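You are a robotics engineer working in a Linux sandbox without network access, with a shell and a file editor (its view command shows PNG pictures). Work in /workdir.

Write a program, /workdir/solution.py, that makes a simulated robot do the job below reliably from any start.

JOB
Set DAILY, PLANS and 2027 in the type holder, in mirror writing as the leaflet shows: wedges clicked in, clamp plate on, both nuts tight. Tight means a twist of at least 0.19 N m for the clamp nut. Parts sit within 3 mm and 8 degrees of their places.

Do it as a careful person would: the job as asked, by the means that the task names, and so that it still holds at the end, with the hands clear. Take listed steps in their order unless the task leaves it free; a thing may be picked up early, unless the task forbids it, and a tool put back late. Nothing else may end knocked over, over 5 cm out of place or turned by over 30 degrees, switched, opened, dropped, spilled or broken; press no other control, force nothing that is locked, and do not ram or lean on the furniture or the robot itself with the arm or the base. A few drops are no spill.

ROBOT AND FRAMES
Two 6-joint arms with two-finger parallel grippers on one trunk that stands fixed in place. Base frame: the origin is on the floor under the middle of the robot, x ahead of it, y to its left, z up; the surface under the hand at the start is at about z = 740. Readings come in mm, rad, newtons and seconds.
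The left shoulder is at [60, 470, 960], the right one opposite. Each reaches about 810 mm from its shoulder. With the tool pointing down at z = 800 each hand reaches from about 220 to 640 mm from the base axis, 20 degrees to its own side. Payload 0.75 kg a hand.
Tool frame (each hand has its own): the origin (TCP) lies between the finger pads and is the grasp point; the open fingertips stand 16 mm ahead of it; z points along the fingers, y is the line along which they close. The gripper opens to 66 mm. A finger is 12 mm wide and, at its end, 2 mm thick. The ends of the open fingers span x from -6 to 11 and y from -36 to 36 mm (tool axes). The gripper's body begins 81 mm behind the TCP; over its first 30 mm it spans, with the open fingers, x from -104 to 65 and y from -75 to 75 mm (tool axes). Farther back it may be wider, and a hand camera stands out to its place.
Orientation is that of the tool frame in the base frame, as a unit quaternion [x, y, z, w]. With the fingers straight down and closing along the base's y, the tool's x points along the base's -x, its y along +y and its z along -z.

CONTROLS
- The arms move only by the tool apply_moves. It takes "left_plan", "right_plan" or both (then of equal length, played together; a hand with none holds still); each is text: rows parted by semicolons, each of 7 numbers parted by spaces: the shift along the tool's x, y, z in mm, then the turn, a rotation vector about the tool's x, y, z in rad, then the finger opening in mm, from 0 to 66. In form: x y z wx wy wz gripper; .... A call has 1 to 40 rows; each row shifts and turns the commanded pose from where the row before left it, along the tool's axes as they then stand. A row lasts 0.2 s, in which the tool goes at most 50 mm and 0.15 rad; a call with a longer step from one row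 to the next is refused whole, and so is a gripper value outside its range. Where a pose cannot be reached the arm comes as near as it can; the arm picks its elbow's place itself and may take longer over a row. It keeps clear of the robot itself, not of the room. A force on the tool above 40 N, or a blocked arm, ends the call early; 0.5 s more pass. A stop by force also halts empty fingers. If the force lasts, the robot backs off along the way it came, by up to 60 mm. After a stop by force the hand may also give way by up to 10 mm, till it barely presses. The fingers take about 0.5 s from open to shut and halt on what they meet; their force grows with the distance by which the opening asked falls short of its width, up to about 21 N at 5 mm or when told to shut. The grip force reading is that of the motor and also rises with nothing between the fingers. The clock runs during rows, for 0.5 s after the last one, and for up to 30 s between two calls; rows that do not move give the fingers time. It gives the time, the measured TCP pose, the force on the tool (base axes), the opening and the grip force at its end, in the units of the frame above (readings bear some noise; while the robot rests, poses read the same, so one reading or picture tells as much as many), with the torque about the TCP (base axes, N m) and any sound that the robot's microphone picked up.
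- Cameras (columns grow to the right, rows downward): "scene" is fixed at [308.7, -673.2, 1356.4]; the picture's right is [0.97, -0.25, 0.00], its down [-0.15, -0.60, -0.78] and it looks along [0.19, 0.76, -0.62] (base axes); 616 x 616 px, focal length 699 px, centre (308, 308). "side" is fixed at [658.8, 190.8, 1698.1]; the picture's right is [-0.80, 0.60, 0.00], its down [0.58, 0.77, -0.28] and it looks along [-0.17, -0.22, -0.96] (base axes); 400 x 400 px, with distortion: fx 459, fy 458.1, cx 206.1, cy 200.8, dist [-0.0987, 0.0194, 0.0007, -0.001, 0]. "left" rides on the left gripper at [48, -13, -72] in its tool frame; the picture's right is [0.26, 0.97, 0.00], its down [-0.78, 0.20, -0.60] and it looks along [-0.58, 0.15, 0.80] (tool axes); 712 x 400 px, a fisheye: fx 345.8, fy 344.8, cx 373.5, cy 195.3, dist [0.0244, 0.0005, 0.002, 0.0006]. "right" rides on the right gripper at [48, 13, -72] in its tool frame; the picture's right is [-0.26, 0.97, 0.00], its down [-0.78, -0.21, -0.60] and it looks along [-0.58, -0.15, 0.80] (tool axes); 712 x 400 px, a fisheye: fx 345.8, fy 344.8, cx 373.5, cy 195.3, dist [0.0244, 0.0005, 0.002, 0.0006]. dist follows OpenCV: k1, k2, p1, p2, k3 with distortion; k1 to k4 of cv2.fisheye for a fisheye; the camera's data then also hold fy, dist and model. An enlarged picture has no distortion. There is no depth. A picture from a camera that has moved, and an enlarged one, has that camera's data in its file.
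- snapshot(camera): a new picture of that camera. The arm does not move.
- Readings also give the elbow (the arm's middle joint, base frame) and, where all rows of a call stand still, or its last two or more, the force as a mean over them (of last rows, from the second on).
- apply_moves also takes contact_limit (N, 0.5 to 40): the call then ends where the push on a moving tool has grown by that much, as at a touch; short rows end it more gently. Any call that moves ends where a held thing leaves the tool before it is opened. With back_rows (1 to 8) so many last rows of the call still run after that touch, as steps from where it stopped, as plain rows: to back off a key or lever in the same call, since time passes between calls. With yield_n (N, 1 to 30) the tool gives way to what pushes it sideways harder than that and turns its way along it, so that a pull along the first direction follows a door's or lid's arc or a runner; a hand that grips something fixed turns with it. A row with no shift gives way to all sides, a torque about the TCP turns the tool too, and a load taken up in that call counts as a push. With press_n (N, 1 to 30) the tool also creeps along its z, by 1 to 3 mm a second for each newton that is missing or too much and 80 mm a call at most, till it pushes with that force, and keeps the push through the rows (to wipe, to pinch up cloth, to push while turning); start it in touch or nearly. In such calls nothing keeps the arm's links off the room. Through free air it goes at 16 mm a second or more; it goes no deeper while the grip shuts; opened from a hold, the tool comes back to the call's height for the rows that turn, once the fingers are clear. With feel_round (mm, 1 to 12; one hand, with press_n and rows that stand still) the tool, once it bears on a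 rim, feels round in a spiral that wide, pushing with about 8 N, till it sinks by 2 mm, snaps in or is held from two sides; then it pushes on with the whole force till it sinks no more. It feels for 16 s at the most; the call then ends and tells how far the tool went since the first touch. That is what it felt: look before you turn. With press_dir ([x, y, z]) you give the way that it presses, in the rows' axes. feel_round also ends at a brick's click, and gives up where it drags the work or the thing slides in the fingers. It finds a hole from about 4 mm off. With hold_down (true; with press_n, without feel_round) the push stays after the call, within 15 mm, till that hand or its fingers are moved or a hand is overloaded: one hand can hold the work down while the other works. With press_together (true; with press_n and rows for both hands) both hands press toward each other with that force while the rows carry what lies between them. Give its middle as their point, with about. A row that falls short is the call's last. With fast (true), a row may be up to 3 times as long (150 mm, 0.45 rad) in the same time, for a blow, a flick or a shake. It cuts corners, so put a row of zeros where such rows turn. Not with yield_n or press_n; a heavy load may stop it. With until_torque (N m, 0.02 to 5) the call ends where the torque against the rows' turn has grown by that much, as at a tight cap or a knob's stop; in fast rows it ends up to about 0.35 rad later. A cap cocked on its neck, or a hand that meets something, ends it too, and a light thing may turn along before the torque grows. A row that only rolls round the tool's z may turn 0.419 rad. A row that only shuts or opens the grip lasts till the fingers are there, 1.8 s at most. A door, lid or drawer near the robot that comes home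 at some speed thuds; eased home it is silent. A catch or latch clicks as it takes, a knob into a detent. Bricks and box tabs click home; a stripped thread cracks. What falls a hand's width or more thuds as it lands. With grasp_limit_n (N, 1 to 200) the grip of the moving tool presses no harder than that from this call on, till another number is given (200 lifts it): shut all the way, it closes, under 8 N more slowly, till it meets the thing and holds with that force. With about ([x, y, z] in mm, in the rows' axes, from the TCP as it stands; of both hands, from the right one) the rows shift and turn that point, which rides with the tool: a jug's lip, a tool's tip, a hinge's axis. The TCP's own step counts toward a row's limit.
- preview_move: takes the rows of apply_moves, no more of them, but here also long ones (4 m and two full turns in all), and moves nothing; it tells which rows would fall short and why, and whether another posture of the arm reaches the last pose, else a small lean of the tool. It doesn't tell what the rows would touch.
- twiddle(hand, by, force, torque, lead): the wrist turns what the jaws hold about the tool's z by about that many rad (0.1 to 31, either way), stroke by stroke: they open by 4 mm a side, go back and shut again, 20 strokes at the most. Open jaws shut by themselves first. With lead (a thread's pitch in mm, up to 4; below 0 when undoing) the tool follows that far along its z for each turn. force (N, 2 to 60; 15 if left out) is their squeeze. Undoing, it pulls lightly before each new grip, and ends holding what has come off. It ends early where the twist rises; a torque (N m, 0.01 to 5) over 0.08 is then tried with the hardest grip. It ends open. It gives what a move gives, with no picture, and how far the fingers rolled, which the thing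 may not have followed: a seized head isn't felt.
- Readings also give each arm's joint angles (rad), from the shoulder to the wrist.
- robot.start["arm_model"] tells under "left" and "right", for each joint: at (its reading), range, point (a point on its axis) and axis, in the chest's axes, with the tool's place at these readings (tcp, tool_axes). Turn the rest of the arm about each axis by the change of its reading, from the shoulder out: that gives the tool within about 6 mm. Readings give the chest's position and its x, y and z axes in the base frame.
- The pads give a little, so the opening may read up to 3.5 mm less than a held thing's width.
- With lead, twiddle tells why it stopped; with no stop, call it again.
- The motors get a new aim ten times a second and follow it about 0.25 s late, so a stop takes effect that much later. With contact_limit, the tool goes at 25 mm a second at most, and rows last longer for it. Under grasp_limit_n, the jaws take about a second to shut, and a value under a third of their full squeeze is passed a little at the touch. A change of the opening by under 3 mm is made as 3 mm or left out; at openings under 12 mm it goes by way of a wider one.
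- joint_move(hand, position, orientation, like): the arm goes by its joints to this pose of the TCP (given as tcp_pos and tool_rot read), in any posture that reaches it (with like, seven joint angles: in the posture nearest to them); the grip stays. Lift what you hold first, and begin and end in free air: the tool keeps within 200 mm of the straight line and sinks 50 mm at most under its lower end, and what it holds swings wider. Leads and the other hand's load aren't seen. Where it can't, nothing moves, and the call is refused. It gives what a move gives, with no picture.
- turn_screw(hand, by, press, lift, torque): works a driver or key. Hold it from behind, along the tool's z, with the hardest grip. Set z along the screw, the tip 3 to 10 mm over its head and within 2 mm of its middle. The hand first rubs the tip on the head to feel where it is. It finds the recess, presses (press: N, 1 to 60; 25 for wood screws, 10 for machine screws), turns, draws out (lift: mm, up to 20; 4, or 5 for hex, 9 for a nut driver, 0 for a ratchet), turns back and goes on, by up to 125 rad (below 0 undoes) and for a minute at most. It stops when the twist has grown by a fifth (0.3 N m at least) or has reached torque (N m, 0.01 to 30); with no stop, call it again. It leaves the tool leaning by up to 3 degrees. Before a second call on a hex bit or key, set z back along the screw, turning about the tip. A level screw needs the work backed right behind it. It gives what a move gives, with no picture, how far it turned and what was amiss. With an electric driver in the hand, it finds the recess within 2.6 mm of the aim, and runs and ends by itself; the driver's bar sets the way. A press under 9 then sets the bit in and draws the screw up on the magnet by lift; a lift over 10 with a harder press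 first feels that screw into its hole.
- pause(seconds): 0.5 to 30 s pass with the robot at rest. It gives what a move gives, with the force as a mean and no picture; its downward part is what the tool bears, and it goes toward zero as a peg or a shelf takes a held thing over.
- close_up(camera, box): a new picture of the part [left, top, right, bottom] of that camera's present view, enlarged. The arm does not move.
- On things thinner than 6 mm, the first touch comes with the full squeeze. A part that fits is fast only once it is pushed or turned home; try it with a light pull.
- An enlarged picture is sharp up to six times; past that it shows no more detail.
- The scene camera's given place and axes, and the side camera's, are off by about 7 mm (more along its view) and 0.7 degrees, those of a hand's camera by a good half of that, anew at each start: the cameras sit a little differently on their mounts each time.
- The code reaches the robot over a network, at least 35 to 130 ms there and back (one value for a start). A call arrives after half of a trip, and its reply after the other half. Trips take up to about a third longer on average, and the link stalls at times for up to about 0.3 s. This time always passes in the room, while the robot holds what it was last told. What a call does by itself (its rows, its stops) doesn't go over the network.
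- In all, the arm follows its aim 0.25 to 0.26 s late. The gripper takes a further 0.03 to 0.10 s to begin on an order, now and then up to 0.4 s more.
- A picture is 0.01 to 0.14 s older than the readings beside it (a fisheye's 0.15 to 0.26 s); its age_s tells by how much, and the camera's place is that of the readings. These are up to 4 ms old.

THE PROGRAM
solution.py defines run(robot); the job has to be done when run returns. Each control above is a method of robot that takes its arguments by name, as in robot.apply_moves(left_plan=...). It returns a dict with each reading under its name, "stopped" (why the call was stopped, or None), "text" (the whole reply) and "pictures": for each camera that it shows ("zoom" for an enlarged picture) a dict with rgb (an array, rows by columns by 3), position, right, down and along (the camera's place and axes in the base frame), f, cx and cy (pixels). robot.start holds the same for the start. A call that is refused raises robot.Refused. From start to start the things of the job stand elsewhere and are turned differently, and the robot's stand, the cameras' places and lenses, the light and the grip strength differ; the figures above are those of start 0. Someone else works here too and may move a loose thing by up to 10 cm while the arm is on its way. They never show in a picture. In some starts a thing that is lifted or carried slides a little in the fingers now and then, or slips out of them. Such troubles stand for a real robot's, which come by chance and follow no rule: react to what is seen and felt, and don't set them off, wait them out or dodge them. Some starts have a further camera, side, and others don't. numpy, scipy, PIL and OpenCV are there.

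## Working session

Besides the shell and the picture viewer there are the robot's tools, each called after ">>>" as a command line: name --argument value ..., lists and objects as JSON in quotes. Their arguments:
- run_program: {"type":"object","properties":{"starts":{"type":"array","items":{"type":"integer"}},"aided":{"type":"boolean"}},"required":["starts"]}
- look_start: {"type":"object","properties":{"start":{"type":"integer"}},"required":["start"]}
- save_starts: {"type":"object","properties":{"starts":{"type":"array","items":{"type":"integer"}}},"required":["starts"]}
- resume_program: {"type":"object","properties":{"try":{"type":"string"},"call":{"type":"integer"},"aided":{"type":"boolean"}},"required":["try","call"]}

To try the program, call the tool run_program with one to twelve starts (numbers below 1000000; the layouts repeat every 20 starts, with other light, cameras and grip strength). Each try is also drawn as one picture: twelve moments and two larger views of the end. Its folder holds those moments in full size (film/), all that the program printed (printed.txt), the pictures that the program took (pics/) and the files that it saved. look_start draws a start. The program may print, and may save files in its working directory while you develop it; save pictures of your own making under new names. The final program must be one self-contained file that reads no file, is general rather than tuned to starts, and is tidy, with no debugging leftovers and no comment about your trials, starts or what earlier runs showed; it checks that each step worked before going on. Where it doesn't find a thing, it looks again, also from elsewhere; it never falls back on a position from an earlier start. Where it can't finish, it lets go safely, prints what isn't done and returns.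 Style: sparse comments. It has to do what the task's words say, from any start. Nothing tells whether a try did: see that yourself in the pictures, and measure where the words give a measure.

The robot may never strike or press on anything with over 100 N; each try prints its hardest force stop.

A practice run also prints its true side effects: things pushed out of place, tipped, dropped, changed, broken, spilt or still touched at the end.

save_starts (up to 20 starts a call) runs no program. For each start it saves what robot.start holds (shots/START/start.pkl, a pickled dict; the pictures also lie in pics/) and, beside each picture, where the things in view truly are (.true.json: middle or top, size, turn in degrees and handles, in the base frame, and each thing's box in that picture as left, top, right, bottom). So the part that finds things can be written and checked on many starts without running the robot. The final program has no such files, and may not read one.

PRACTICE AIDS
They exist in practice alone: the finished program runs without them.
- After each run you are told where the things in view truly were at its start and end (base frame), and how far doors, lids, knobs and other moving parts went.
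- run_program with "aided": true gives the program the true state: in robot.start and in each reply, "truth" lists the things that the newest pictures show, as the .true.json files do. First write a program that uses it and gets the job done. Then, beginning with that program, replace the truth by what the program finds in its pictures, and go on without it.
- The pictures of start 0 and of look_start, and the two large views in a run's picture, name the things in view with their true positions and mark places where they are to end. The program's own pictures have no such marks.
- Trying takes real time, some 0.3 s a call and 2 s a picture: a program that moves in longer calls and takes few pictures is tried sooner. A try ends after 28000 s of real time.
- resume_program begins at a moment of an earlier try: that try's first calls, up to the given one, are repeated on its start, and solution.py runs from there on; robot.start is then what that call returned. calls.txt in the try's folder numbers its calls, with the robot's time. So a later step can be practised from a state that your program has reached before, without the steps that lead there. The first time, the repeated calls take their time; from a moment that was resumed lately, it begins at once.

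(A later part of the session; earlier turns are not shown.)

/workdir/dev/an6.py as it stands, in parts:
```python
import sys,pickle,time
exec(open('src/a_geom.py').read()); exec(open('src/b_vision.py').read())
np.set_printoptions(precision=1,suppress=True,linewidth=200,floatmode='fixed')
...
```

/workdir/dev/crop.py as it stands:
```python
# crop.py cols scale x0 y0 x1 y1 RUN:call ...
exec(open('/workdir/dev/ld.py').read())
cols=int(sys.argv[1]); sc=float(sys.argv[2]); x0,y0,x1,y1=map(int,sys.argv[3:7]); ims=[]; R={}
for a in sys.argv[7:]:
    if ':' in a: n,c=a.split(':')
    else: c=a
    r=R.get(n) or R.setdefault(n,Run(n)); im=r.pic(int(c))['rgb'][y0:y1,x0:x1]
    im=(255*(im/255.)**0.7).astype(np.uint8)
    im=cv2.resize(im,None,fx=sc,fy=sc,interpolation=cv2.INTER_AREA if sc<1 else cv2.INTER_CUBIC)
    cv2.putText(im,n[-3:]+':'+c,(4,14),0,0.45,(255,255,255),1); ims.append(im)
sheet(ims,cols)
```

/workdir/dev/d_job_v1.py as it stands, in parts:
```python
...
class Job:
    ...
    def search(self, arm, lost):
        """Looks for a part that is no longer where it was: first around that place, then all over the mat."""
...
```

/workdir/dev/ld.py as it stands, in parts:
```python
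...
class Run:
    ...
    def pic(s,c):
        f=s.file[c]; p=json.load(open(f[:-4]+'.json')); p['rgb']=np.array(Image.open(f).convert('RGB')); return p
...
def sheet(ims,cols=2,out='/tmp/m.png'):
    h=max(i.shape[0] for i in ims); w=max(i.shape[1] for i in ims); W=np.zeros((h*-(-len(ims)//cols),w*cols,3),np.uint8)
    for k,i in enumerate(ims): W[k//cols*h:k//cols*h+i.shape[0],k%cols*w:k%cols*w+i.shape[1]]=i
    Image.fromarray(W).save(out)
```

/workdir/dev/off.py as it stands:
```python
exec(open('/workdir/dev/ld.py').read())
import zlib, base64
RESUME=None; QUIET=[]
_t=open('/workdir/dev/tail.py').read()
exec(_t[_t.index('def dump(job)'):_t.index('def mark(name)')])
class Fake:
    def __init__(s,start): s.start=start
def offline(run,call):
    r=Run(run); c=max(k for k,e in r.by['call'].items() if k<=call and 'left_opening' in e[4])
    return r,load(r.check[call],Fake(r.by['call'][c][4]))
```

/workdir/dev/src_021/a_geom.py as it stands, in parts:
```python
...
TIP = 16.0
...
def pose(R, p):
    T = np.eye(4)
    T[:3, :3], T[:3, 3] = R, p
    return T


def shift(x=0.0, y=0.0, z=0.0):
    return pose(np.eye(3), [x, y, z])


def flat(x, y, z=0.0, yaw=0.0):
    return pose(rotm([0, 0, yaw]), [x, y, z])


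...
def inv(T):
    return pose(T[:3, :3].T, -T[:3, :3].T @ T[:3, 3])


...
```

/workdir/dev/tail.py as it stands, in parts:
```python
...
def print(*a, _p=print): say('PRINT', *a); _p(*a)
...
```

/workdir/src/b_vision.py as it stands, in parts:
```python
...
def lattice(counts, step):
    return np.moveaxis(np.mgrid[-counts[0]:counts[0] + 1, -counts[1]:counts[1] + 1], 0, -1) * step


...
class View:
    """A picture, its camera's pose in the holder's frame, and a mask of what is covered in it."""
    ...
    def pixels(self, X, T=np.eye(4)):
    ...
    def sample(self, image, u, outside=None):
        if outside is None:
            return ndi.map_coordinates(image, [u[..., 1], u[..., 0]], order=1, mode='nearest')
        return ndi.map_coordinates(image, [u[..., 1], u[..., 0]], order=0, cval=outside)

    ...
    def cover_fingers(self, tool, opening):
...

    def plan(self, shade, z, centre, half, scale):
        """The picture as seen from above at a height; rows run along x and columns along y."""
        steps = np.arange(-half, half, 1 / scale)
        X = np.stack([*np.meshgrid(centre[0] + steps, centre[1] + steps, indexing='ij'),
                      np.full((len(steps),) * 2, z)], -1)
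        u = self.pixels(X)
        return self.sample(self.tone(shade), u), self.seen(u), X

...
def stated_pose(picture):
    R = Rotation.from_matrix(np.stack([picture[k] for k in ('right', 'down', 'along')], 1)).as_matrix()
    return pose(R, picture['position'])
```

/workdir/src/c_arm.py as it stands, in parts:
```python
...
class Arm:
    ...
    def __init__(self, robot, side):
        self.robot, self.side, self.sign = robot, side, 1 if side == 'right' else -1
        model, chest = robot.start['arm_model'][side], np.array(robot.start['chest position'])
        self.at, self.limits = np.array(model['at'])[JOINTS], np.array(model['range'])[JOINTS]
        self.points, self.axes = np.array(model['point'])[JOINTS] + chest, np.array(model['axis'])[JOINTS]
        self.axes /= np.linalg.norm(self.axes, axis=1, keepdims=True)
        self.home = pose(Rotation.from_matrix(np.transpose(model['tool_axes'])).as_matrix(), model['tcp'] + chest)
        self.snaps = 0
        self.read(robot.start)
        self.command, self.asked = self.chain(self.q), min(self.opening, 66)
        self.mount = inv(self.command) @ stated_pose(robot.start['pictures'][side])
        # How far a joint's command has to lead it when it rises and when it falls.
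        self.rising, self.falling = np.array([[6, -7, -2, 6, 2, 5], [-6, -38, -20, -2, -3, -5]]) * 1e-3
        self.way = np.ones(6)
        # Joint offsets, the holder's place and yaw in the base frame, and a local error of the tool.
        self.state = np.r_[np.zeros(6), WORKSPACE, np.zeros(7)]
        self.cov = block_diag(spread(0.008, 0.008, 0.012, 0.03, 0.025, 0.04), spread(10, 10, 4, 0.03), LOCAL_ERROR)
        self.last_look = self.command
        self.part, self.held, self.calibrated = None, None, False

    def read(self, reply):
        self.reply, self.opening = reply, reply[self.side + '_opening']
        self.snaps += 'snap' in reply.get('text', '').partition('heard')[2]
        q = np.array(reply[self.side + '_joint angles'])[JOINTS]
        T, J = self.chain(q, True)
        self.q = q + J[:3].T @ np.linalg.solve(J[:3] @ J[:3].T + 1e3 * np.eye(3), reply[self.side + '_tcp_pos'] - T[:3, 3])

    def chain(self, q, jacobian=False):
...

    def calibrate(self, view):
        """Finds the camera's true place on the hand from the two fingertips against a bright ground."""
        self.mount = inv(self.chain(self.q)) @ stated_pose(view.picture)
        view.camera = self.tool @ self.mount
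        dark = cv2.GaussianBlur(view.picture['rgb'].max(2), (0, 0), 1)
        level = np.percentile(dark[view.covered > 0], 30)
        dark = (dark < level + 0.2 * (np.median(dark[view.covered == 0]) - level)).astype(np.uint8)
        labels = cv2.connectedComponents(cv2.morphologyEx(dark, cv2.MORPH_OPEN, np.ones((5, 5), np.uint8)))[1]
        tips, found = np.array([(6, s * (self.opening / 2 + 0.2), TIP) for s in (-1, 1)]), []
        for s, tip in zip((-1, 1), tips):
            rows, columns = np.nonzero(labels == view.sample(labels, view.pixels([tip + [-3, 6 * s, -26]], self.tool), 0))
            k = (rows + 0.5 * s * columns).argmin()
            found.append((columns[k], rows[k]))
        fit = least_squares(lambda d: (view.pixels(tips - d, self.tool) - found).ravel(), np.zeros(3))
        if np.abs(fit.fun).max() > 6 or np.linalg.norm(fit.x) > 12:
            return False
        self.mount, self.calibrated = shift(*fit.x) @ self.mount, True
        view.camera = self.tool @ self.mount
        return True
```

```bash
cd /workdir; for s in 0 8 11 1; do echo "start $s grip $(grep -m1 'grip r 0 ' runs/023_start$s/log.txt | awk '{print $NF}')"; grep -E "LEAN|IDLE|CURVE|>>" runs/023_start$s/log.txt | sed -E 's/\.0 / /g; s/ +/ /g; s/:2([0-9]\.[0-9])/:\1/g' | cut -c1-420; done
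```

```text
start 0 grip 20.80
 95 LEAN 9
 115 >> apply_moves stopped in row 8 (right hand): the torque grew by the amount asked; the commanded pose is now the measured one stopped in row 8 (right hand): the torque grew by the amount asked; the commanded pose is now the measured one
 115 IDLE [6 9.0] 6.19
 158 CURVE 1 8:14:1.8 43:17:1.8 70:17:1.8 91:21:1.8 104:23:1.8 127:23:1.8 148:21:1.8 169:18:1.8 193:23:1.8 213:22:1.8 232:21:1.8 251:23:1.8 269:29:1.6 286:28:1.6 296:30:1.6 309:28:1.6 324:28:1.6 342:30:1.6 352:29:1.6 361:32:1.6 375:25:1.6 391:32:1.6 405:30:1.6 420:27:1.6 433:32:1.6 440:36:1.6 457:31:1.6 464:31:1.6 481:26:1.6 495:29:1.6 511:27:1.6 529:23:1.6 543:26:1.6 558:29:1.6 576:28:1.6 586:25:1.6 598:29:1.6 614:2
 169 CURVE -1 -16:-12:1.6 -44:-13:1.6 -75:-13:1.6 -103:-13:1.6 -137:-16:1.6 -159:-15:1.6 -189:-11:1.6 -222:-13:1.8 -255:-13:1.8 -283:-14:1.8 -311:-12:1.8
 196 CURVE 1 14:9:1.8 44:6:1.8 77:13:1.8 99:13:1.8 131:16:1.6 157:7:1.6 187:17:1.6 209:12:1.6 236:14:1.6 265:11:1.6 300:20:1.6 316:13:1.6 349:22:1.6 365:16:1.6 386:16:1.6 422:15:1.6 449:16:1.6 469:20:1.6 492:18:1.6 524:15:1.6 546:14:1.6 576:17:1.6 604:17:1.6 620:18:1.6 644:17:1.6 677:12:1.6 702:8:1.6
 232 LEAN 0
 298 >> apply_moves stopped in row 3 (right hand): the torque grew by the amount asked; the commanded pose is now the measured one stopped in row 3 (right hand): the torque grew by the amount asked; the commanded pose is now the measured one
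 298 IDLE [12 2 14 14 12 6 9 5 9 13 5 10 2 12 10 12.0] 38.64
 331 >> apply_moves stopped in row 7 (right hand): the held thing left the tool; the commanded pose is now the measured one stopped in row 7 (right hand): the held thing left the tool; the commanded pose is now the measured one
 331 CURVE 1 8:14:1.3 35:21:1.3 52:28:1.6 68:23:1.6 87:25:1.6 101:24:1.6 122:26:1.6 137:26:1.6 153:29:1.6 171:27:1.6 178:26:1.6 193:21:1.8 214:23:1.8 237:27:1.8 249:24:1.8 270:22:1.8 286:23:1.8 310:19:2.1 335:7:1.3 366:18:1.3 396:-3:18.7 431:1:17.2 455:5:16.6 478:10:16.4 509:12:15.9 535:26:15.6 555:27:15.6 569:18:15.6 593:2:11.7 631:-1:10.9 661:-2:10.1 686:7:9.6 722:2:0.0
 342 CURVE -1 -24:-3:0 -54:-0:0 -80:-10:0 -120:-6:0 -146:-6:0 -171:-10:0 -202:-7:0 -228:-8:0 -258:-9:0 -288:-9:0 -324:-4:0.0
 367 CURVE 1 22:5:0 47:11:0 76:7:0 111:8:0 144:7:0 171:10:0 195:8:0 225:7:0 260:6:0 289:9:0 319:10:0 343:8:0 380:3:0 406:8:0 439:7:0 467:9:0 495:7:0 523:10:0 556:10:0 584:10:0 617:7:0 647:9:0 684:-3:0 699:9:0 734:9:0.0
start 8 grip 24.40
 86 LEAN 9
 157 >> apply_moves stopped in row 3 (right hand): the torque grew by the amount asked; the commanded pose is now the measured one stopped in row 3 (right hand): the torque grew by the amount asked; the commanded pose is now the measured one
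 157 IDLE [10 15 11 11 8 8 10 10 12 7 10 13 12 9 10 20.0] 38.45
 178 >> apply_moves stopped in row 1 (right hand): the held thing left the tool; the commanded pose is now the measured one stopped in row 1 (right hand): the held thing left the tool; the commanded pose is now the measured one
 190 CURVE 1 7:21:1.6 34:24:1.6 49:25:1.6 68:19:1.6 81:24:1.6 103:26:22 121:21:22 135:30:22 158:26:22 171:27:22 185:26:22 201:32:22 212:23:22 227:23:22 245:30:22 269:24:22 281:26:22 302:14:22 334:2:17.6 363:-1:16.9 363:2:0 390:9:0 418:10:0 451:4:0 475:10:0 510:5:0 534:4:0 571:6:0 599:9:0 622:12:0 655:7:0 681:11:0 709:10:0.0
 201 CURVE -1 -10:-8:0 -42:-12:0 -72:-1:0 -96:-10:0 -138:6:0 -162:-8:0 -190:-8:0 -225:-4:0 -250:-11:0 -284:-8:0 -309:-7:0.0
 225 CURVE 1 16:11:0 47:4:0 72:12:0 103:8:0 136:10:0 168:7:0 194:10:0 227:8:0 253:11:0 286:9:0 316:8:0 347:7:0 375:11:0 405:6:0 438:5:0 463:7:0 492:11:0 527:11:0 555:7:0 581:7:0 613:11:0 646:7:0 674:7:0 707:9:0.0
 262 LEAN 0
 334 >> apply_moves stopped in row 3 (right hand): the torque grew by the amount asked; the commanded pose is now the measured one stopped in row 3 (right hand): the torque grew by the amount asked; the commanded pose is now the measured one
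 334 IDLE [ 9 8 7 9 11 10 12 10 10 15 8 12 8 15 8 8.0] 38.69
 337 >> apply_moves stopped in row 5 (right hand): the held thing left the tool; the commanded pose is now the measured one stopped in row 5 (right hand): the held thing left the tool; the commanded pose is now the measured one
 359 CURVE 1 12:21:1.2 38:4:1.2 64:1:0 89:6:0 120:8:0 150:12:0 178:6:0 209:3:0 242:11:0 272:5:0 298:7:0 319:11:0 356:5:0 389:6:0 415:11:0 448:9:0 478:5:0 506:6:0 541:4:0 568:6:0 595:10:0 628:7:0 658:5:0 684:10:0 717:9:0.0
 370 CURVE -1 -21:-9:0 -51:-7:0 -79:-8:0 -110:-10:0 -142:-8:0 -173:-6:0 -192:-10:0 -222:-11:0 -265:-6:0 -290:-9:0 -320:-8:0.0
 394 CURVE 1 20:8:0 49:10:0 82:7:0 105:6:0 140:5:0 168:6:0 198:8:0 229:6:0 257:6:0 288:7:0 316:8:0 348:5:0 377:9:0 407:6:0 442:4:0 468:9:0 496:3:0 524:6:0 557:9:0 587:6:0 613:3:0 646:5:0 681:8:0 704:8:0.0
start 11 grip 33.40
 90 LEAN 6
 151 >> apply_moves stopped in row 12 (right hand): the torque grew by the amount asked; the commanded pose is now the measured one stopped in row 12 (right hand): the torque grew by the amount asked; the commanded pose is now the measured one
 151 IDLE [14 11 12 12 17 16 9 8 8 7 11 6.0] 30.76
 177 CURVE 1 12:10:1.4 35:10:1.4 66:15:1.4 94:8:1.4 126:13:1.4 152:13:1.3 187:12:1.3 206:14:1.3 241:12:1.3 274:7:1.3 298:14:1.3 331:12:1.3 352:18:1.2 377:18:1.2 403:14:1.2 431:17:1.2 455:14:1.2 492:13:1.2 518:16:1.2 534:13:1.2 565:12:1.2 595:14:1.2 628:14:1.2 654:15:1.2 682:14:1.2 707:16:1.2
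 188 CURVE -1 -14:-13:1.2 -40:-13:1.2 -72:-15:1.2 -100:-12:1.2 -129:-15:1.2 -164:-12:1.2 -187:-9:1.2 -215:-18:1.2 -246:-12:1.2 -274:-14:1.2 -302:-14:1.2
 216 CURVE 1 10:9:1.2 35:8:1.2 61:13:1.2 91:17:1.2 117:16:1.2 145:16:1.2 174:10:1.2 199:15:1.2 223:17:1.2 253:17:1.2 272:14:1.2 309:15:1.2 333:6:1.2 361:19:1.2 387:16:1.2 410:20:1.2 433:17:1.2 459:13:1.3 483:16:1.3 508:13:1.3 544:21:1.3 558:16:1.3 586:15:1.3 616:18:1.3 642:14:1.3 666:15:1.4 691:18:1.4 722:16:1.4
 255 LEAN 0
 320 >> apply_moves stopped in row 3 (right hand): the torque grew by the amount asked; the commanded pose is now the measured one stopped in row 3 (right hand): the torque grew by the amount asked; the commanded pose is now the measured one
 320 IDLE [13 9 10 11 15 8 11 9 12 9 11 13 16 12 12 20.0] 38.46
 353 >> apply_moves stopped in row 4 (right hand): the held thing left the tool; the commanded pose is now the measured one stopped in row 4 (right hand): the held thing left the tool; the commanded pose is now the measured one
 362 CURVE 1 9:17:1.2 28:26:1.2 42:27:1.2 54:25:1.2 75:32:1.2 85:28:1.2 103:31:1.2 115:32:1.2 126:33:1.2 136:34:1.2 147:29:1.3 157:30:1.3 169:36:1.3 185:31:1.3 202:30:1.3 213:34:1.3 222:34:1.3 234:40:1.3 248:32:1.3 258:35:1.4 270:32:1.4 283:36:1.4 295:39:1.4 307:31:1.4 319:36:1.4 332:32:1.4 344:31:1.4 352:36:1.4 366:30:1.4 380:28:1.3 401:11:1.1 433:-0:16.1 459:-1:0 476:10:0 510:7:0 541:5:0 574:3:0 593:8:0 630:9:0 667
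 373 CURVE -1 -12:-9:0 -51:-8:0 -77:-9:0 -106:-4:0 -141:-6:0 -169:-9:0 -197:-8:0 -222:-6:0 -255:-8:0 -281:-14:0 -321:-7:0.0
 397 CURVE 1 17:9:0 47:12:0 78:8:0 112:9:0 148:-1:0 171:10:0 199:11:0 227:10:0 255:11:0 297:-0:0 321:7:0 351:9:0 379:11:0 408:14:0 440:12:0 469:10:0 497:11:0 525:11:0 560:5:0 585:12:0 618:12:0 646:6:0 681:8:0 705:13:0.0
start 1 grip 32.00
 86 LEAN 8
 153 >> apply_moves stopped in row 6 (right hand): the torque grew by the amount asked; the commanded pose is now the measured one stopped in row 6 (right hand): the torque grew by the amount asked; the commanded pose is now the measured one
 153 IDLE [18 13 12 14 13 13 22 15 11 15 12 18 16 21 17 14.0] 39.07
 194 >> apply_moves stopped in row 3 (right hand): the held thing left the tool; the commanded pose is now the measured one stopped in row 3 (right hand): the held thing left the tool; the commanded pose is now the measured one
 199 CURVE 1 7:21:1.6 28:21:1.6 47:30:1.6 66:25:1.6 78:32:1.6 98:28:1.6 101:29:1.7 112:32:1.7 129:22:1.7 152:36:1.7 162:37:1.7 178:27:1.7 181:31:1.7 197:27:1.8 209:34:1.8 222:33:1.8 232:36:1.8 244:40:1.8 262:30:1.8 272:37:1.8 284:35:1.8 295:39:1.8 307:36:1.8 325:30:1.8 326:33:1.8 338:38:1.8 351:39:1.8 366:37:22 384:30:22 386:35:22 398:35:22 412:34:22 433:28:22 440:35:2.1 459:28:2.1 461:33:2.1 482:27:22 496:36:22 513:
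 210 CURVE -1 -14:-10:0 -44:-8:0 -73:-13:0 -101:-8:0 -131:-11:0 -161:-12:0 -195:-9:0 -223:-7:0 -251:-11:0 -286:-9:0 -314:-7:0.0
 235 CURVE 1 17:10:0 50:10:0 80:9:0 105:8:0 138:7:0 167:7:0 197:6:0 230:14:0 256:10:0 284:10:0 317:11:0 347:9:0 372:7:0 398:12:0 434:8:0 462:5:0 494:7:0 525:10:0 553:11:0 586:12:0 612:14:0 640:10:0 670:9:0 700:10:0 731:11:0.0
 300 LEAN 0
 368 >> apply_moves stopped in row 3 (right hand): the torque grew by the amount asked; the commanded pose is now the measured one stopped in row 3 (right hand): the torque grew by the amount asked; the commanded pose is now the measured one
 368 IDLE [12 14 9 7 13 13 10 10 18 11 11 19 14 7 16 10.0] 38.66
 411 >> apply_moves stopped in row 7 (right hand): the held thing left the tool; the commanded pose is now the measured one stopped in row 7 (right hand): the held thing left the tool; the commanded pose is now the measured one
 414 CURVE 1 9:21:1.2 21:24:1.2 40:25:1.2 51:26:1.2 77:25:1.4 87:32:1.4 99:38:1.4 108:34:1.4 122:26:1.4 134:40:1.4 150:21:1.4 166:35:1.4 181:29:1.4 190:37:1.4 202:37:1.5 216:28:1.5 229:37:1.5 246:41:1.6 255:37:1.6 263:34:1.6 276:36:1.7 290:40:1.7 298:35:1.7 314:29:1.8 325:34:1.8 339:27:1.8 353:34:1.8 365:35:1.8 380:24:1.8 398:34:1.8 410:34:1.8 424:31:1.8 435:31:1.8 450:26:1.8 464:15:1.4 489:23:1.4 520:-3:15.1 541:19:
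 425 CURVE -1 -9:-11:0 -44:-12:0 -77:-12:0 -108:-8:0 -131:-14:0 -162:-9:0 -189:-7:0 -227:-14:0 -260:-11:0 -279:-15:0 -314:-13:0.0
 449 CURVE 1 14:8:0 47:7:0 80:10:0 105:11:0 134:8:0 167:8:0 192:11:0 223:9:0 253:6:0 281:8:0 317:5:0 347:8:0 375:9:0 401:7:0 436:6:0 464:8:0 494:13:0 520:6:0 555:7:0 583:9:0 616:10:0 644:8:0 674:8:0 701:10:0.0
```

```bash
cd /workdir && python3 dev/crop.py 3 0.55 0 0 712 712 022_start17:8 10 12 022_start18:21 23 8
```

```text
(no output)
```

View /tmp/m.png

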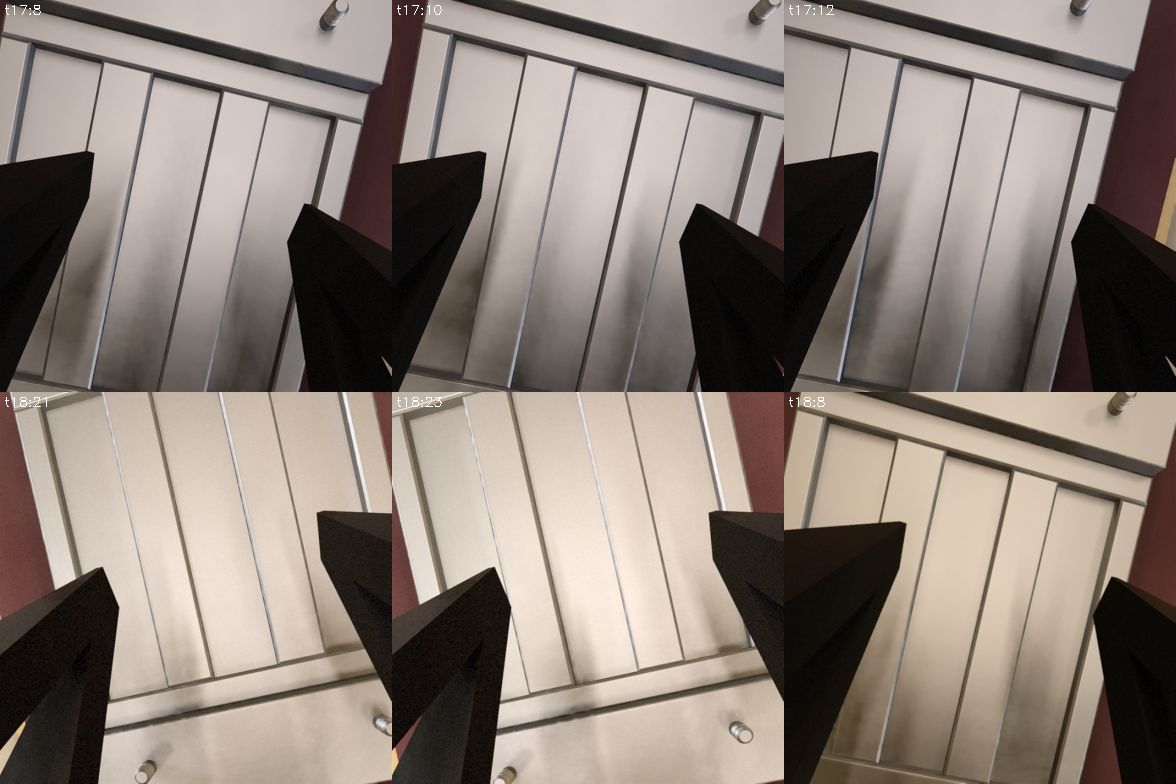

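```bash
cd /workdir && cat > /tmp/t6.py <<'E'
exec(open('/workdir/dev/off.py').read())
for name in sorted(glob.glob('runs/02[12]*')):
    n=os.path.basename(name)
    if not os.path.exists(name+'/log.pkl'): continue
    r=Run(n+'/' if 0 else n) if n[-2:] not in ('t1',) else Run(n)
    seen=set(); out=[]
    for c,e in r.by['look'].items():
        L=e[3]
        if L['box']!=[243,20,503,280] or (e[2] in seen and len(out)>3): continue
        seen.add(e[2]); pic=r.pic(c)
        q=L['q']; cc=max(k for k,x in r.by['call'].items() if k<=c and 'left_opening' in x[4]); rep=r.by['call'][cc][4]
        tool=pose(Rotation.from_quat(rep[e[2]+'_tool_rot']).as_matrix(),rep[e[2]+'_tcp_pos'])
        view=View(pic,stated_pose(pic)); view.cover_fingers(tool,L['opening'])
        dark = cv2.GaussianBlur(view.picture['rgb'].max(2), (0, 0), 1)
        level = np.percentile(dark[view.covered > 0], 30)
        dark = (dark < level + 0.2 * (np.median(dark[view.covered == 0]) - level)).astype(np.uint8)
        labels = cv2.connectedComponents(cv2.morphologyEx(dark, cv2.MORPH_OPEN, np.ones((5, 5), np.uint8)))[1]
        tips, found = np.array([(6, s * (L['opening'] / 2 + 0.2), TIP) for s in (-1, 1)]), []; labs=[]
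        for s, tip in zip((-1, 1), tips):
            lab=view.sample(labels, view.pixels([tip + [-3, 6 * s, -26]], tool), 0); labs.append(int(lab[0]))
            rows, columns = np.nonzero(labels == lab)
            k = (rows + 0.5 * s * columns).argmin(); found.append((columns[k], rows[k]))
        fit = least_squares(lambda d: (view.pixels(tips - d, tool) - found).ravel(), np.zeros(3))
        out.append('%s%d d%s res %.1f lv%d %s'%(e[2][0],c,fit.x,np.abs(fit.fun).max(),level,'' if min(labs) else labs))
    print(n[4:],' | '.join(out[:3]))
E
python3 /tmp/t6.py; grep -n "fit nut" runs/022_start0/log.txt | head -3; grep -B8 "SEATED" runs/022_start0/log.txt | grep look
```

```text
start1 l8 d[-2.8  2.3  2.4] res 0.3 lv4  | r21 d[ 0.7  0.5 -7.5] res 0.3 lv10 
start12 l8 d[ 6.0  1.1 -4.7] res 1.3 lv6  | r21 d[  3.0   1.0 -10.4] res 2.5 lv6 
start13 l8 d[-1.0 -1.6 -6.1] res 1.6 lv5  | r21 d[-2.4 -0.2 -1.6] res 0.3 lv6 
start2 l8 d[ 0.1  2.3 -3.2] res 2.6 lv5  | r21 d[ 15056970.0   1030011.1 -32299496.8] res 287.0 lv5  | r23 d[ 12150883.7   1932146.4 -31498876.3] res 246.5 lv4 
805: 520   fit nut [ 150.4 -241.0    0.4] [ 0.0 -0.0 -0.0] moved [-0.0 -0.4  0.4] 0.90
814: 527   fit nut [-45.3 -70.0  57.6] [0.2 0.2 0.1] moved [-0.2  0.1 -0.2] 0.84
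818: 529   fit nut [-43.1 -76.1  48.5] [-1.4 -0.1 -0.8] moved [-0.0 -0.0 -0.1] 0.87
 679   look r  [0.1 0.4 0.5]
 875   look r  [ 0.1 -0.1  0.5]Traceback (most recent call last):
  File "/tmp/t6.py", line 7, in <module>
    for c,e in r.by['look'].items():
               ~~~~^^^^^^^^
KeyError: 'look'
```

```bash
cd /workdir && sed -i "s/r.by\['look'\].items()/r.by.get('look',{}).items()/" /tmp/t6.py && python3 /tmp/t6.py | tail -14 | cut -c1-230; python3 dev/crop.py 3 2 270 60 470 260 022_start0:520 527 679 022_start11:656 849 022_start19:1199
```

```text
start3 
start4 l8 d[-0.5  1.8  0.4] res 1.2 lv4  | r21 d[-6.4  0.8  2.0] res 1.0 lv7 
start5 l10 d[-2.4 -0.7  0.1] res 0.7 lv4  | r23 d[ 15469343.9    859933.2 -30940645.3] res 278.0 lv4  | r25 d[ 16915442.8    452177.9 -33890089.9] res 269.5 lv4 
start9 l14 d[-7.0 -0.2  9.9] res 1.2 lv6  | l16 d[-6.8 -0.2 10.2] res 0.1 lv6  | l18 d[-10.6  -0.6  10.0] res 38.6 lv7 
start0 l8 d[ 1.1 -5.5  2.1] res 2.3 lv4  | r21 d[-1.4 -2.3  2.2] res 1.5 lv5 
start10 l8 d[-7.6  2.6  0.4] res 0.8 lv3  | r21 d[ 15919549.4   1804654.1 -34324715.3] res 302.5 lv6  | r23 d[ 14314463.3    866680.6 -31491405.6] res 284.5 lv6 
start11 l8 d[-2.1 -2.9 -3.8] res 1.0 lv5  | r21 d[1.2 1.6 0.5] res 1.2 lv6 
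start14 l10 d[-2.4 -1.1 -7.4] res 2.0 lv4  | r31 d[ 4.5  3.3 -2.1] res 1.1 lv8 
start17 l8 d[-20.1  -1.8  13.5] res 131.2 lv3  | l10 d[-18.5  -2.4  22.8] res 73.2 lv3  | l12 d[-17.3  -0.7   0.3] res 140.9 lv3 
start18 l8 d[-7.5 -2.6  1.3] res 1.0 lv4  | r21 d[  2469521.9   5037645.7 -13707334.7] res 160.0 lv9 [2, 0] | r23 d[  2123940.1   4308549.4 -11771520.0] res 160.0 lv10 [2, 0]
start19 l8 d[-3.5 -2.2  4.6] res 3.1 lv4  | r21 d[-1.1  1.2  0.7] res 2.2 lv8 
start3 l8 d[-5.4  0.8  3.9] res 1.6 lv3  | r21 d[ 16694767.5    111966.6 -34002162.4] res 262.0 lv5  | r23 d[ 14980846.5    124878.5 -30609039.5] res 261.5 lv5 
start6 l8 d[-3.5 -4.1 -4.9] res 1.2 lv3  | l10 d[-17.6   6.2  18.1] res 40.6 lv3  | l12 d[-3.7 -3.8 -5.1] res 1.4 lv3 
start8 l8 d[-6.0  1.9  6.2] res 1.3 lv4  | r21 d[ 3.3  0.2 -7.3] res 1.9 lv5 
```

View /tmp/m.png

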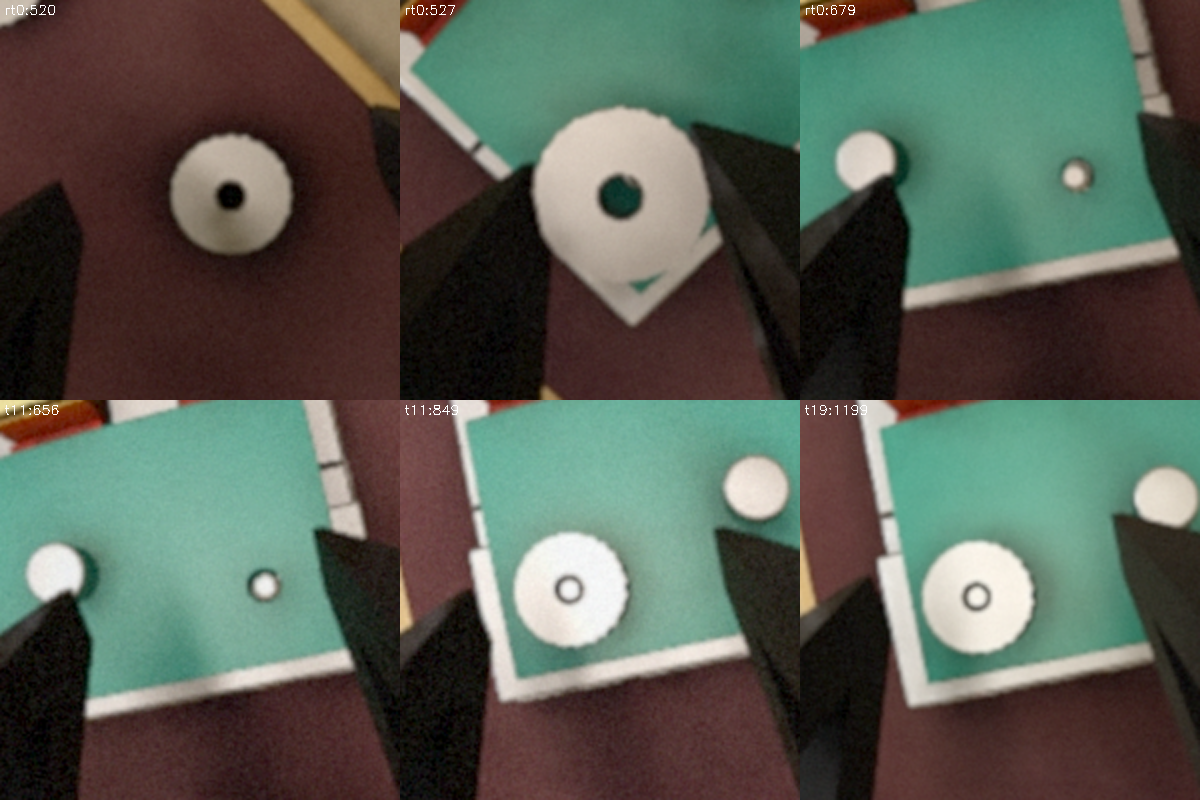

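```bash
cd /workdir && python3 - <<'E'
import re
V,A,J='src/b_vision.py','src/c_arm.py','src/d_job.py'
def block(f,name,new):
    s=open(f).read()
    m=re.search(r'    def %s\(.*?(?=\n    def |\n    # |\n\n\ndef |\n\n\nclass |\Z)'%name,s,re.S); assert m,name
    open(f,'w').write(s[:m.start()]+new.strip('\n')+('\n' if s[m.end():].startswith('\n    ') or m.end()==len(s) else '')+s[m.end():])
open('dev/ed.py','w').write('''import re
G,V,A,J='src/a_geom.py','src/b_vision.py','src/c_arm.py','src/d_job.py'
def sub(f,a,b,n=1):
    s=open(f).read(); assert s.count(a)>=1,(f,a); assert n!=1 or s.count(a)==1,(f,a,s.count(a)); open(f,'w').write(s.replace(a,b))
def block(f,name,new):
    s=open(f).read()
    m=re.search(r'    def %s\\(.*?(?=\\n    def |\\n    @|\\n    # |\\n\\n\\ndef |\\n\\n\\nclass |\\Z)'%name,s,re.S); assert m,name
    open(f,'w').write(s[:m.start()]+new.strip('\\n')+('\\n' if s[m.end():].startswith('\\n    ') or m.end()==len(s) else '')+s[m.end():])
''')
exec(open('dev/ed.py').read())
block(A,'calibrate','''
    def calibrate(self, view):
        """Finds the camera's true place on the hand from the two fingertips against a bright ground."""
        self.mount = inv(self.chain(self.q)) @ stated_pose(view.picture)
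        view.camera = self.tool @ self.mount
        tips = np.array([(6, side * (self.opening / 2 + 0.2), TIP) for side in (-1, 1)])
        found = [view.fingertip(self.tool @ shift(*tip), side) for side, tip in zip((-1, 1), tips)]
        fit = least_squares(lambda d: (view.pixels(tips - d, self.tool) - found).ravel(), np.zeros(3))
        if np.abs(fit.fun).max() > 5 or np.linalg.norm(fit.x) > 20:
            return False
        self.mount, self.calibrated = shift(*fit.x) @ self.mount, True
        view.camera = self.tool @ self.mount
        return True
''')
sub(V,"    def plan(self, shade",'''    def fingertip(self, T, side, radius=60):
        """The pixel of a dark finger's foremost corner, which is expected at T."""
        corners = np.array([(0, 0, 0), (0, 2, 0), (-12, 0, 0), (-12, 2, 0), (5, 0, -20), (5, 9, -20), (-20, 0, -20)])
        u = self.pixels(corners * [1, side, 1], T)
        inside = np.zeros((2 * radius + 1,) * 2, np.float32)
        cv2.fillConvexPoly(inside, cv2.convexHull(np.round(u - u[0] + radius).astype(np.int32)), 1)
        weight = np.maximum(1 - np.linalg.norm(lattice((radius, radius), 1 / radius), axis=2), 0)
        light = cv2.GaussianBlur(self.picture['rgb'].max(2).astype(np.float32), (0, 0), 1)
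        outer, inner = (cv2.filter2D(np.log(light + 12), -1, k / k.sum()) for k in (weight * (1 - inside), weight * inside))
        rows, columns = np.indices(light.shape)
        best = np.where(np.hypot(columns - u[0, 0], rows - u[0, 1]) < 180, outer - inner, -9).argmax()
        low, high = np.exp(inner.flat[best]) - 12, np.exp(outer.flat[best]) - 12
        dark = cv2.morphologyEx((light < 0.8 * low + 0.2 * high).astype(np.uint8), cv2.MORPH_OPEN, np.ones((5, 5), np.uint8))
        near = np.hypot(columns - columns.flat[best], rows - rows.flat[best]) < 12
        best = np.where(near & (dark > 0), rows + 0.5 * side * columns, np.inf).argmin()
        return columns.flat[best], rows.flat[best]

    def plan(self, shade''')
E
cat > /tmp/t6.py <<'E'
exec(open('/workdir/dev/off.py').read())
ims=[]
for name in sorted(glob.glob('runs/02[12]*')):
    n=os.path.basename(name)
    if not os.path.exists(name+'/log.pkl'): continue
    r=Run(n); out={'left':[],'right':[]}
    for c,e in r.by.get('look',{}).items():
        L=e[3]
        if L['box']!=[243,20,503,280]: continue
        pic=r.pic(c); cc=max(k for k,x in r.by['call'].items() if k<=c and 'left_opening' in x[4]); rep=r.by['call'][cc][4]
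        tool=pose(Rotation.from_quat(rep[e[2]+'_tool_rot']).as_matrix(),rep[e[2]+'_tcp_pos'])
        view=View(pic,stated_pose(pic))
        tips = np.array([(6, side * (L['opening'] / 2 + 0.2), TIP) for side in (-1, 1)])
        found = [view.fingertip(tool @ shift(*tip), side) for side, tip in zip((-1, 1), tips)]
        fit = least_squares(lambda d: (view.pixels(tips - d, tool) - found).ravel(), np.zeros(3))
        out[e[2]].append(np.r_[fit.x,np.abs(fit.fun).max()])
        if len(out[e[2]])==1:
            for u in found:
                im=np.pad(pic['rgb'],((40,40),(40,40),(0,0)))[u[1]:u[1]+80,u[0]:u[0]+80].copy(); im[39:42,39:42]=(0,255,0); ims.append(im)
    print(n[4:],' | '.join('%s n%d %s sd %s res %.1f'%(k[0],len(v),np.median(v,0)[:3],np.ptp(v,axis=0)[:3],np.max(v,0)[3]) for k,v in out.items() if v))
sheet(ims,12)
E
python3 /tmp/t6.py
```

```text
start1 l n1 [-2.8  2.3  2.4] sd [0.0 0.0 0.0] res 0.3 | r n1 [ 0.8  0.6 -7.7] sd [0.0 0.0 0.0] res 0.4
start12 l n1 [ 6.2  1.0 -4.9] sd [0.0 0.0 0.0] res 1.4 | r n1 [  3.3   1.1 -10.8] sd [0.0 0.0 0.0] res 3.3
start13 l n1 [-1.2 -1.5 -5.8] sd [0.0 0.0 0.0] res 2.0 | r n1 [-2.4 -0.1 -1.9] sd [0.0 0.0 0.0] res 0.5
start2 l n1 [ 0.2  2.2 -3.4] sd [0.0 0.0 0.0] res 2.7 | r n3 [-4.3  0.4 -1.6] sd [0.1 0.3 0.6] res 2.1
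start3 
start4 l n1 [-0.4  1.7  0.2] sd [0.0 0.0 0.0] res 1.3 | r n1 [-6.4  0.9  2.0] sd [0.0 0.0 0.0] res 1.0
start5 l n1 [-2.3 -0.8 -0.1] sd [0.0 0.0 0.0] res 0.8 | r n3 [  2.0   0.5 -10.4] sd [0.1 0.3 0.1] res 1.8
start9 l n3 [-7.0 -0.1 10.4] sd [0.5 0.3 0.7] res 0.8
start0 l n1 [ 1.1 -5.5  2.1] sd [0.0 0.0 0.0] res 2.3 | r n1 [-1.6 -2.4  2.6] sd [0.0 0.0 0.0] res 1.8
start10 l n1 [-7.5  2.6  0.2] sd [0.0 0.0 0.0] res 0.9 | r n3 [-4.9 -0.8 -1.6] sd [0.3 0.5 0.0] res 0.5
start11 l n1 [-2.1 -2.9 -3.7] sd [0.0 0.0 0.0] res 0.5 | r n1 [1.3 1.7 0.4] sd [0.0 0.0 0.0] res 1.9
start14 l n1 [-2.2 -1.3 -7.9] sd [0.0 0.0 0.0] res 2.2 | r n1 [ 4.2  3.1 -1.6] sd [0.0 0.0 0.0] res 1.3
start17 l n45 [-4.1  0.7  4.0] sd [1.3 1.1 1.9] res 1.2
start18 l n1 [-7.4 -2.6  1.1] sd [0.0 0.0 0.0] res 1.1 | r n45 [-9.3 -5.9  0.0] sd [1.3 0.9 1.9] res 1.8
start19 l n1 [-4.0 -2.2  5.6] sd [0.0 0.0 0.0] res 3.1 | r n1 [-1.8  0.7  2.0] sd [0.0 0.0 0.0] res 2.9
start3 l n1 [-5.4  0.8  3.9] sd [0.0 0.0 0.0] res 1.6 | r n16 [-0.9 -3.1 -3.3] sd [0.8 0.5 1.3] res 3.0
start6 l n3 [-3.7 -4.1 -5.0] sd [0.3 0.4 0.2] res 1.4 | r n3 [-1.7  2.5 -4.0] sd [0.4 0.2 0.5] res 2.5
start8 l n1 [-6.0  1.9  6.2] sd [0.0 0.0 0.0] res 1.3 | r n1 [ 3.0  0.0 -6.7] sd [0.0 0.0 0.0] res 2.2
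```

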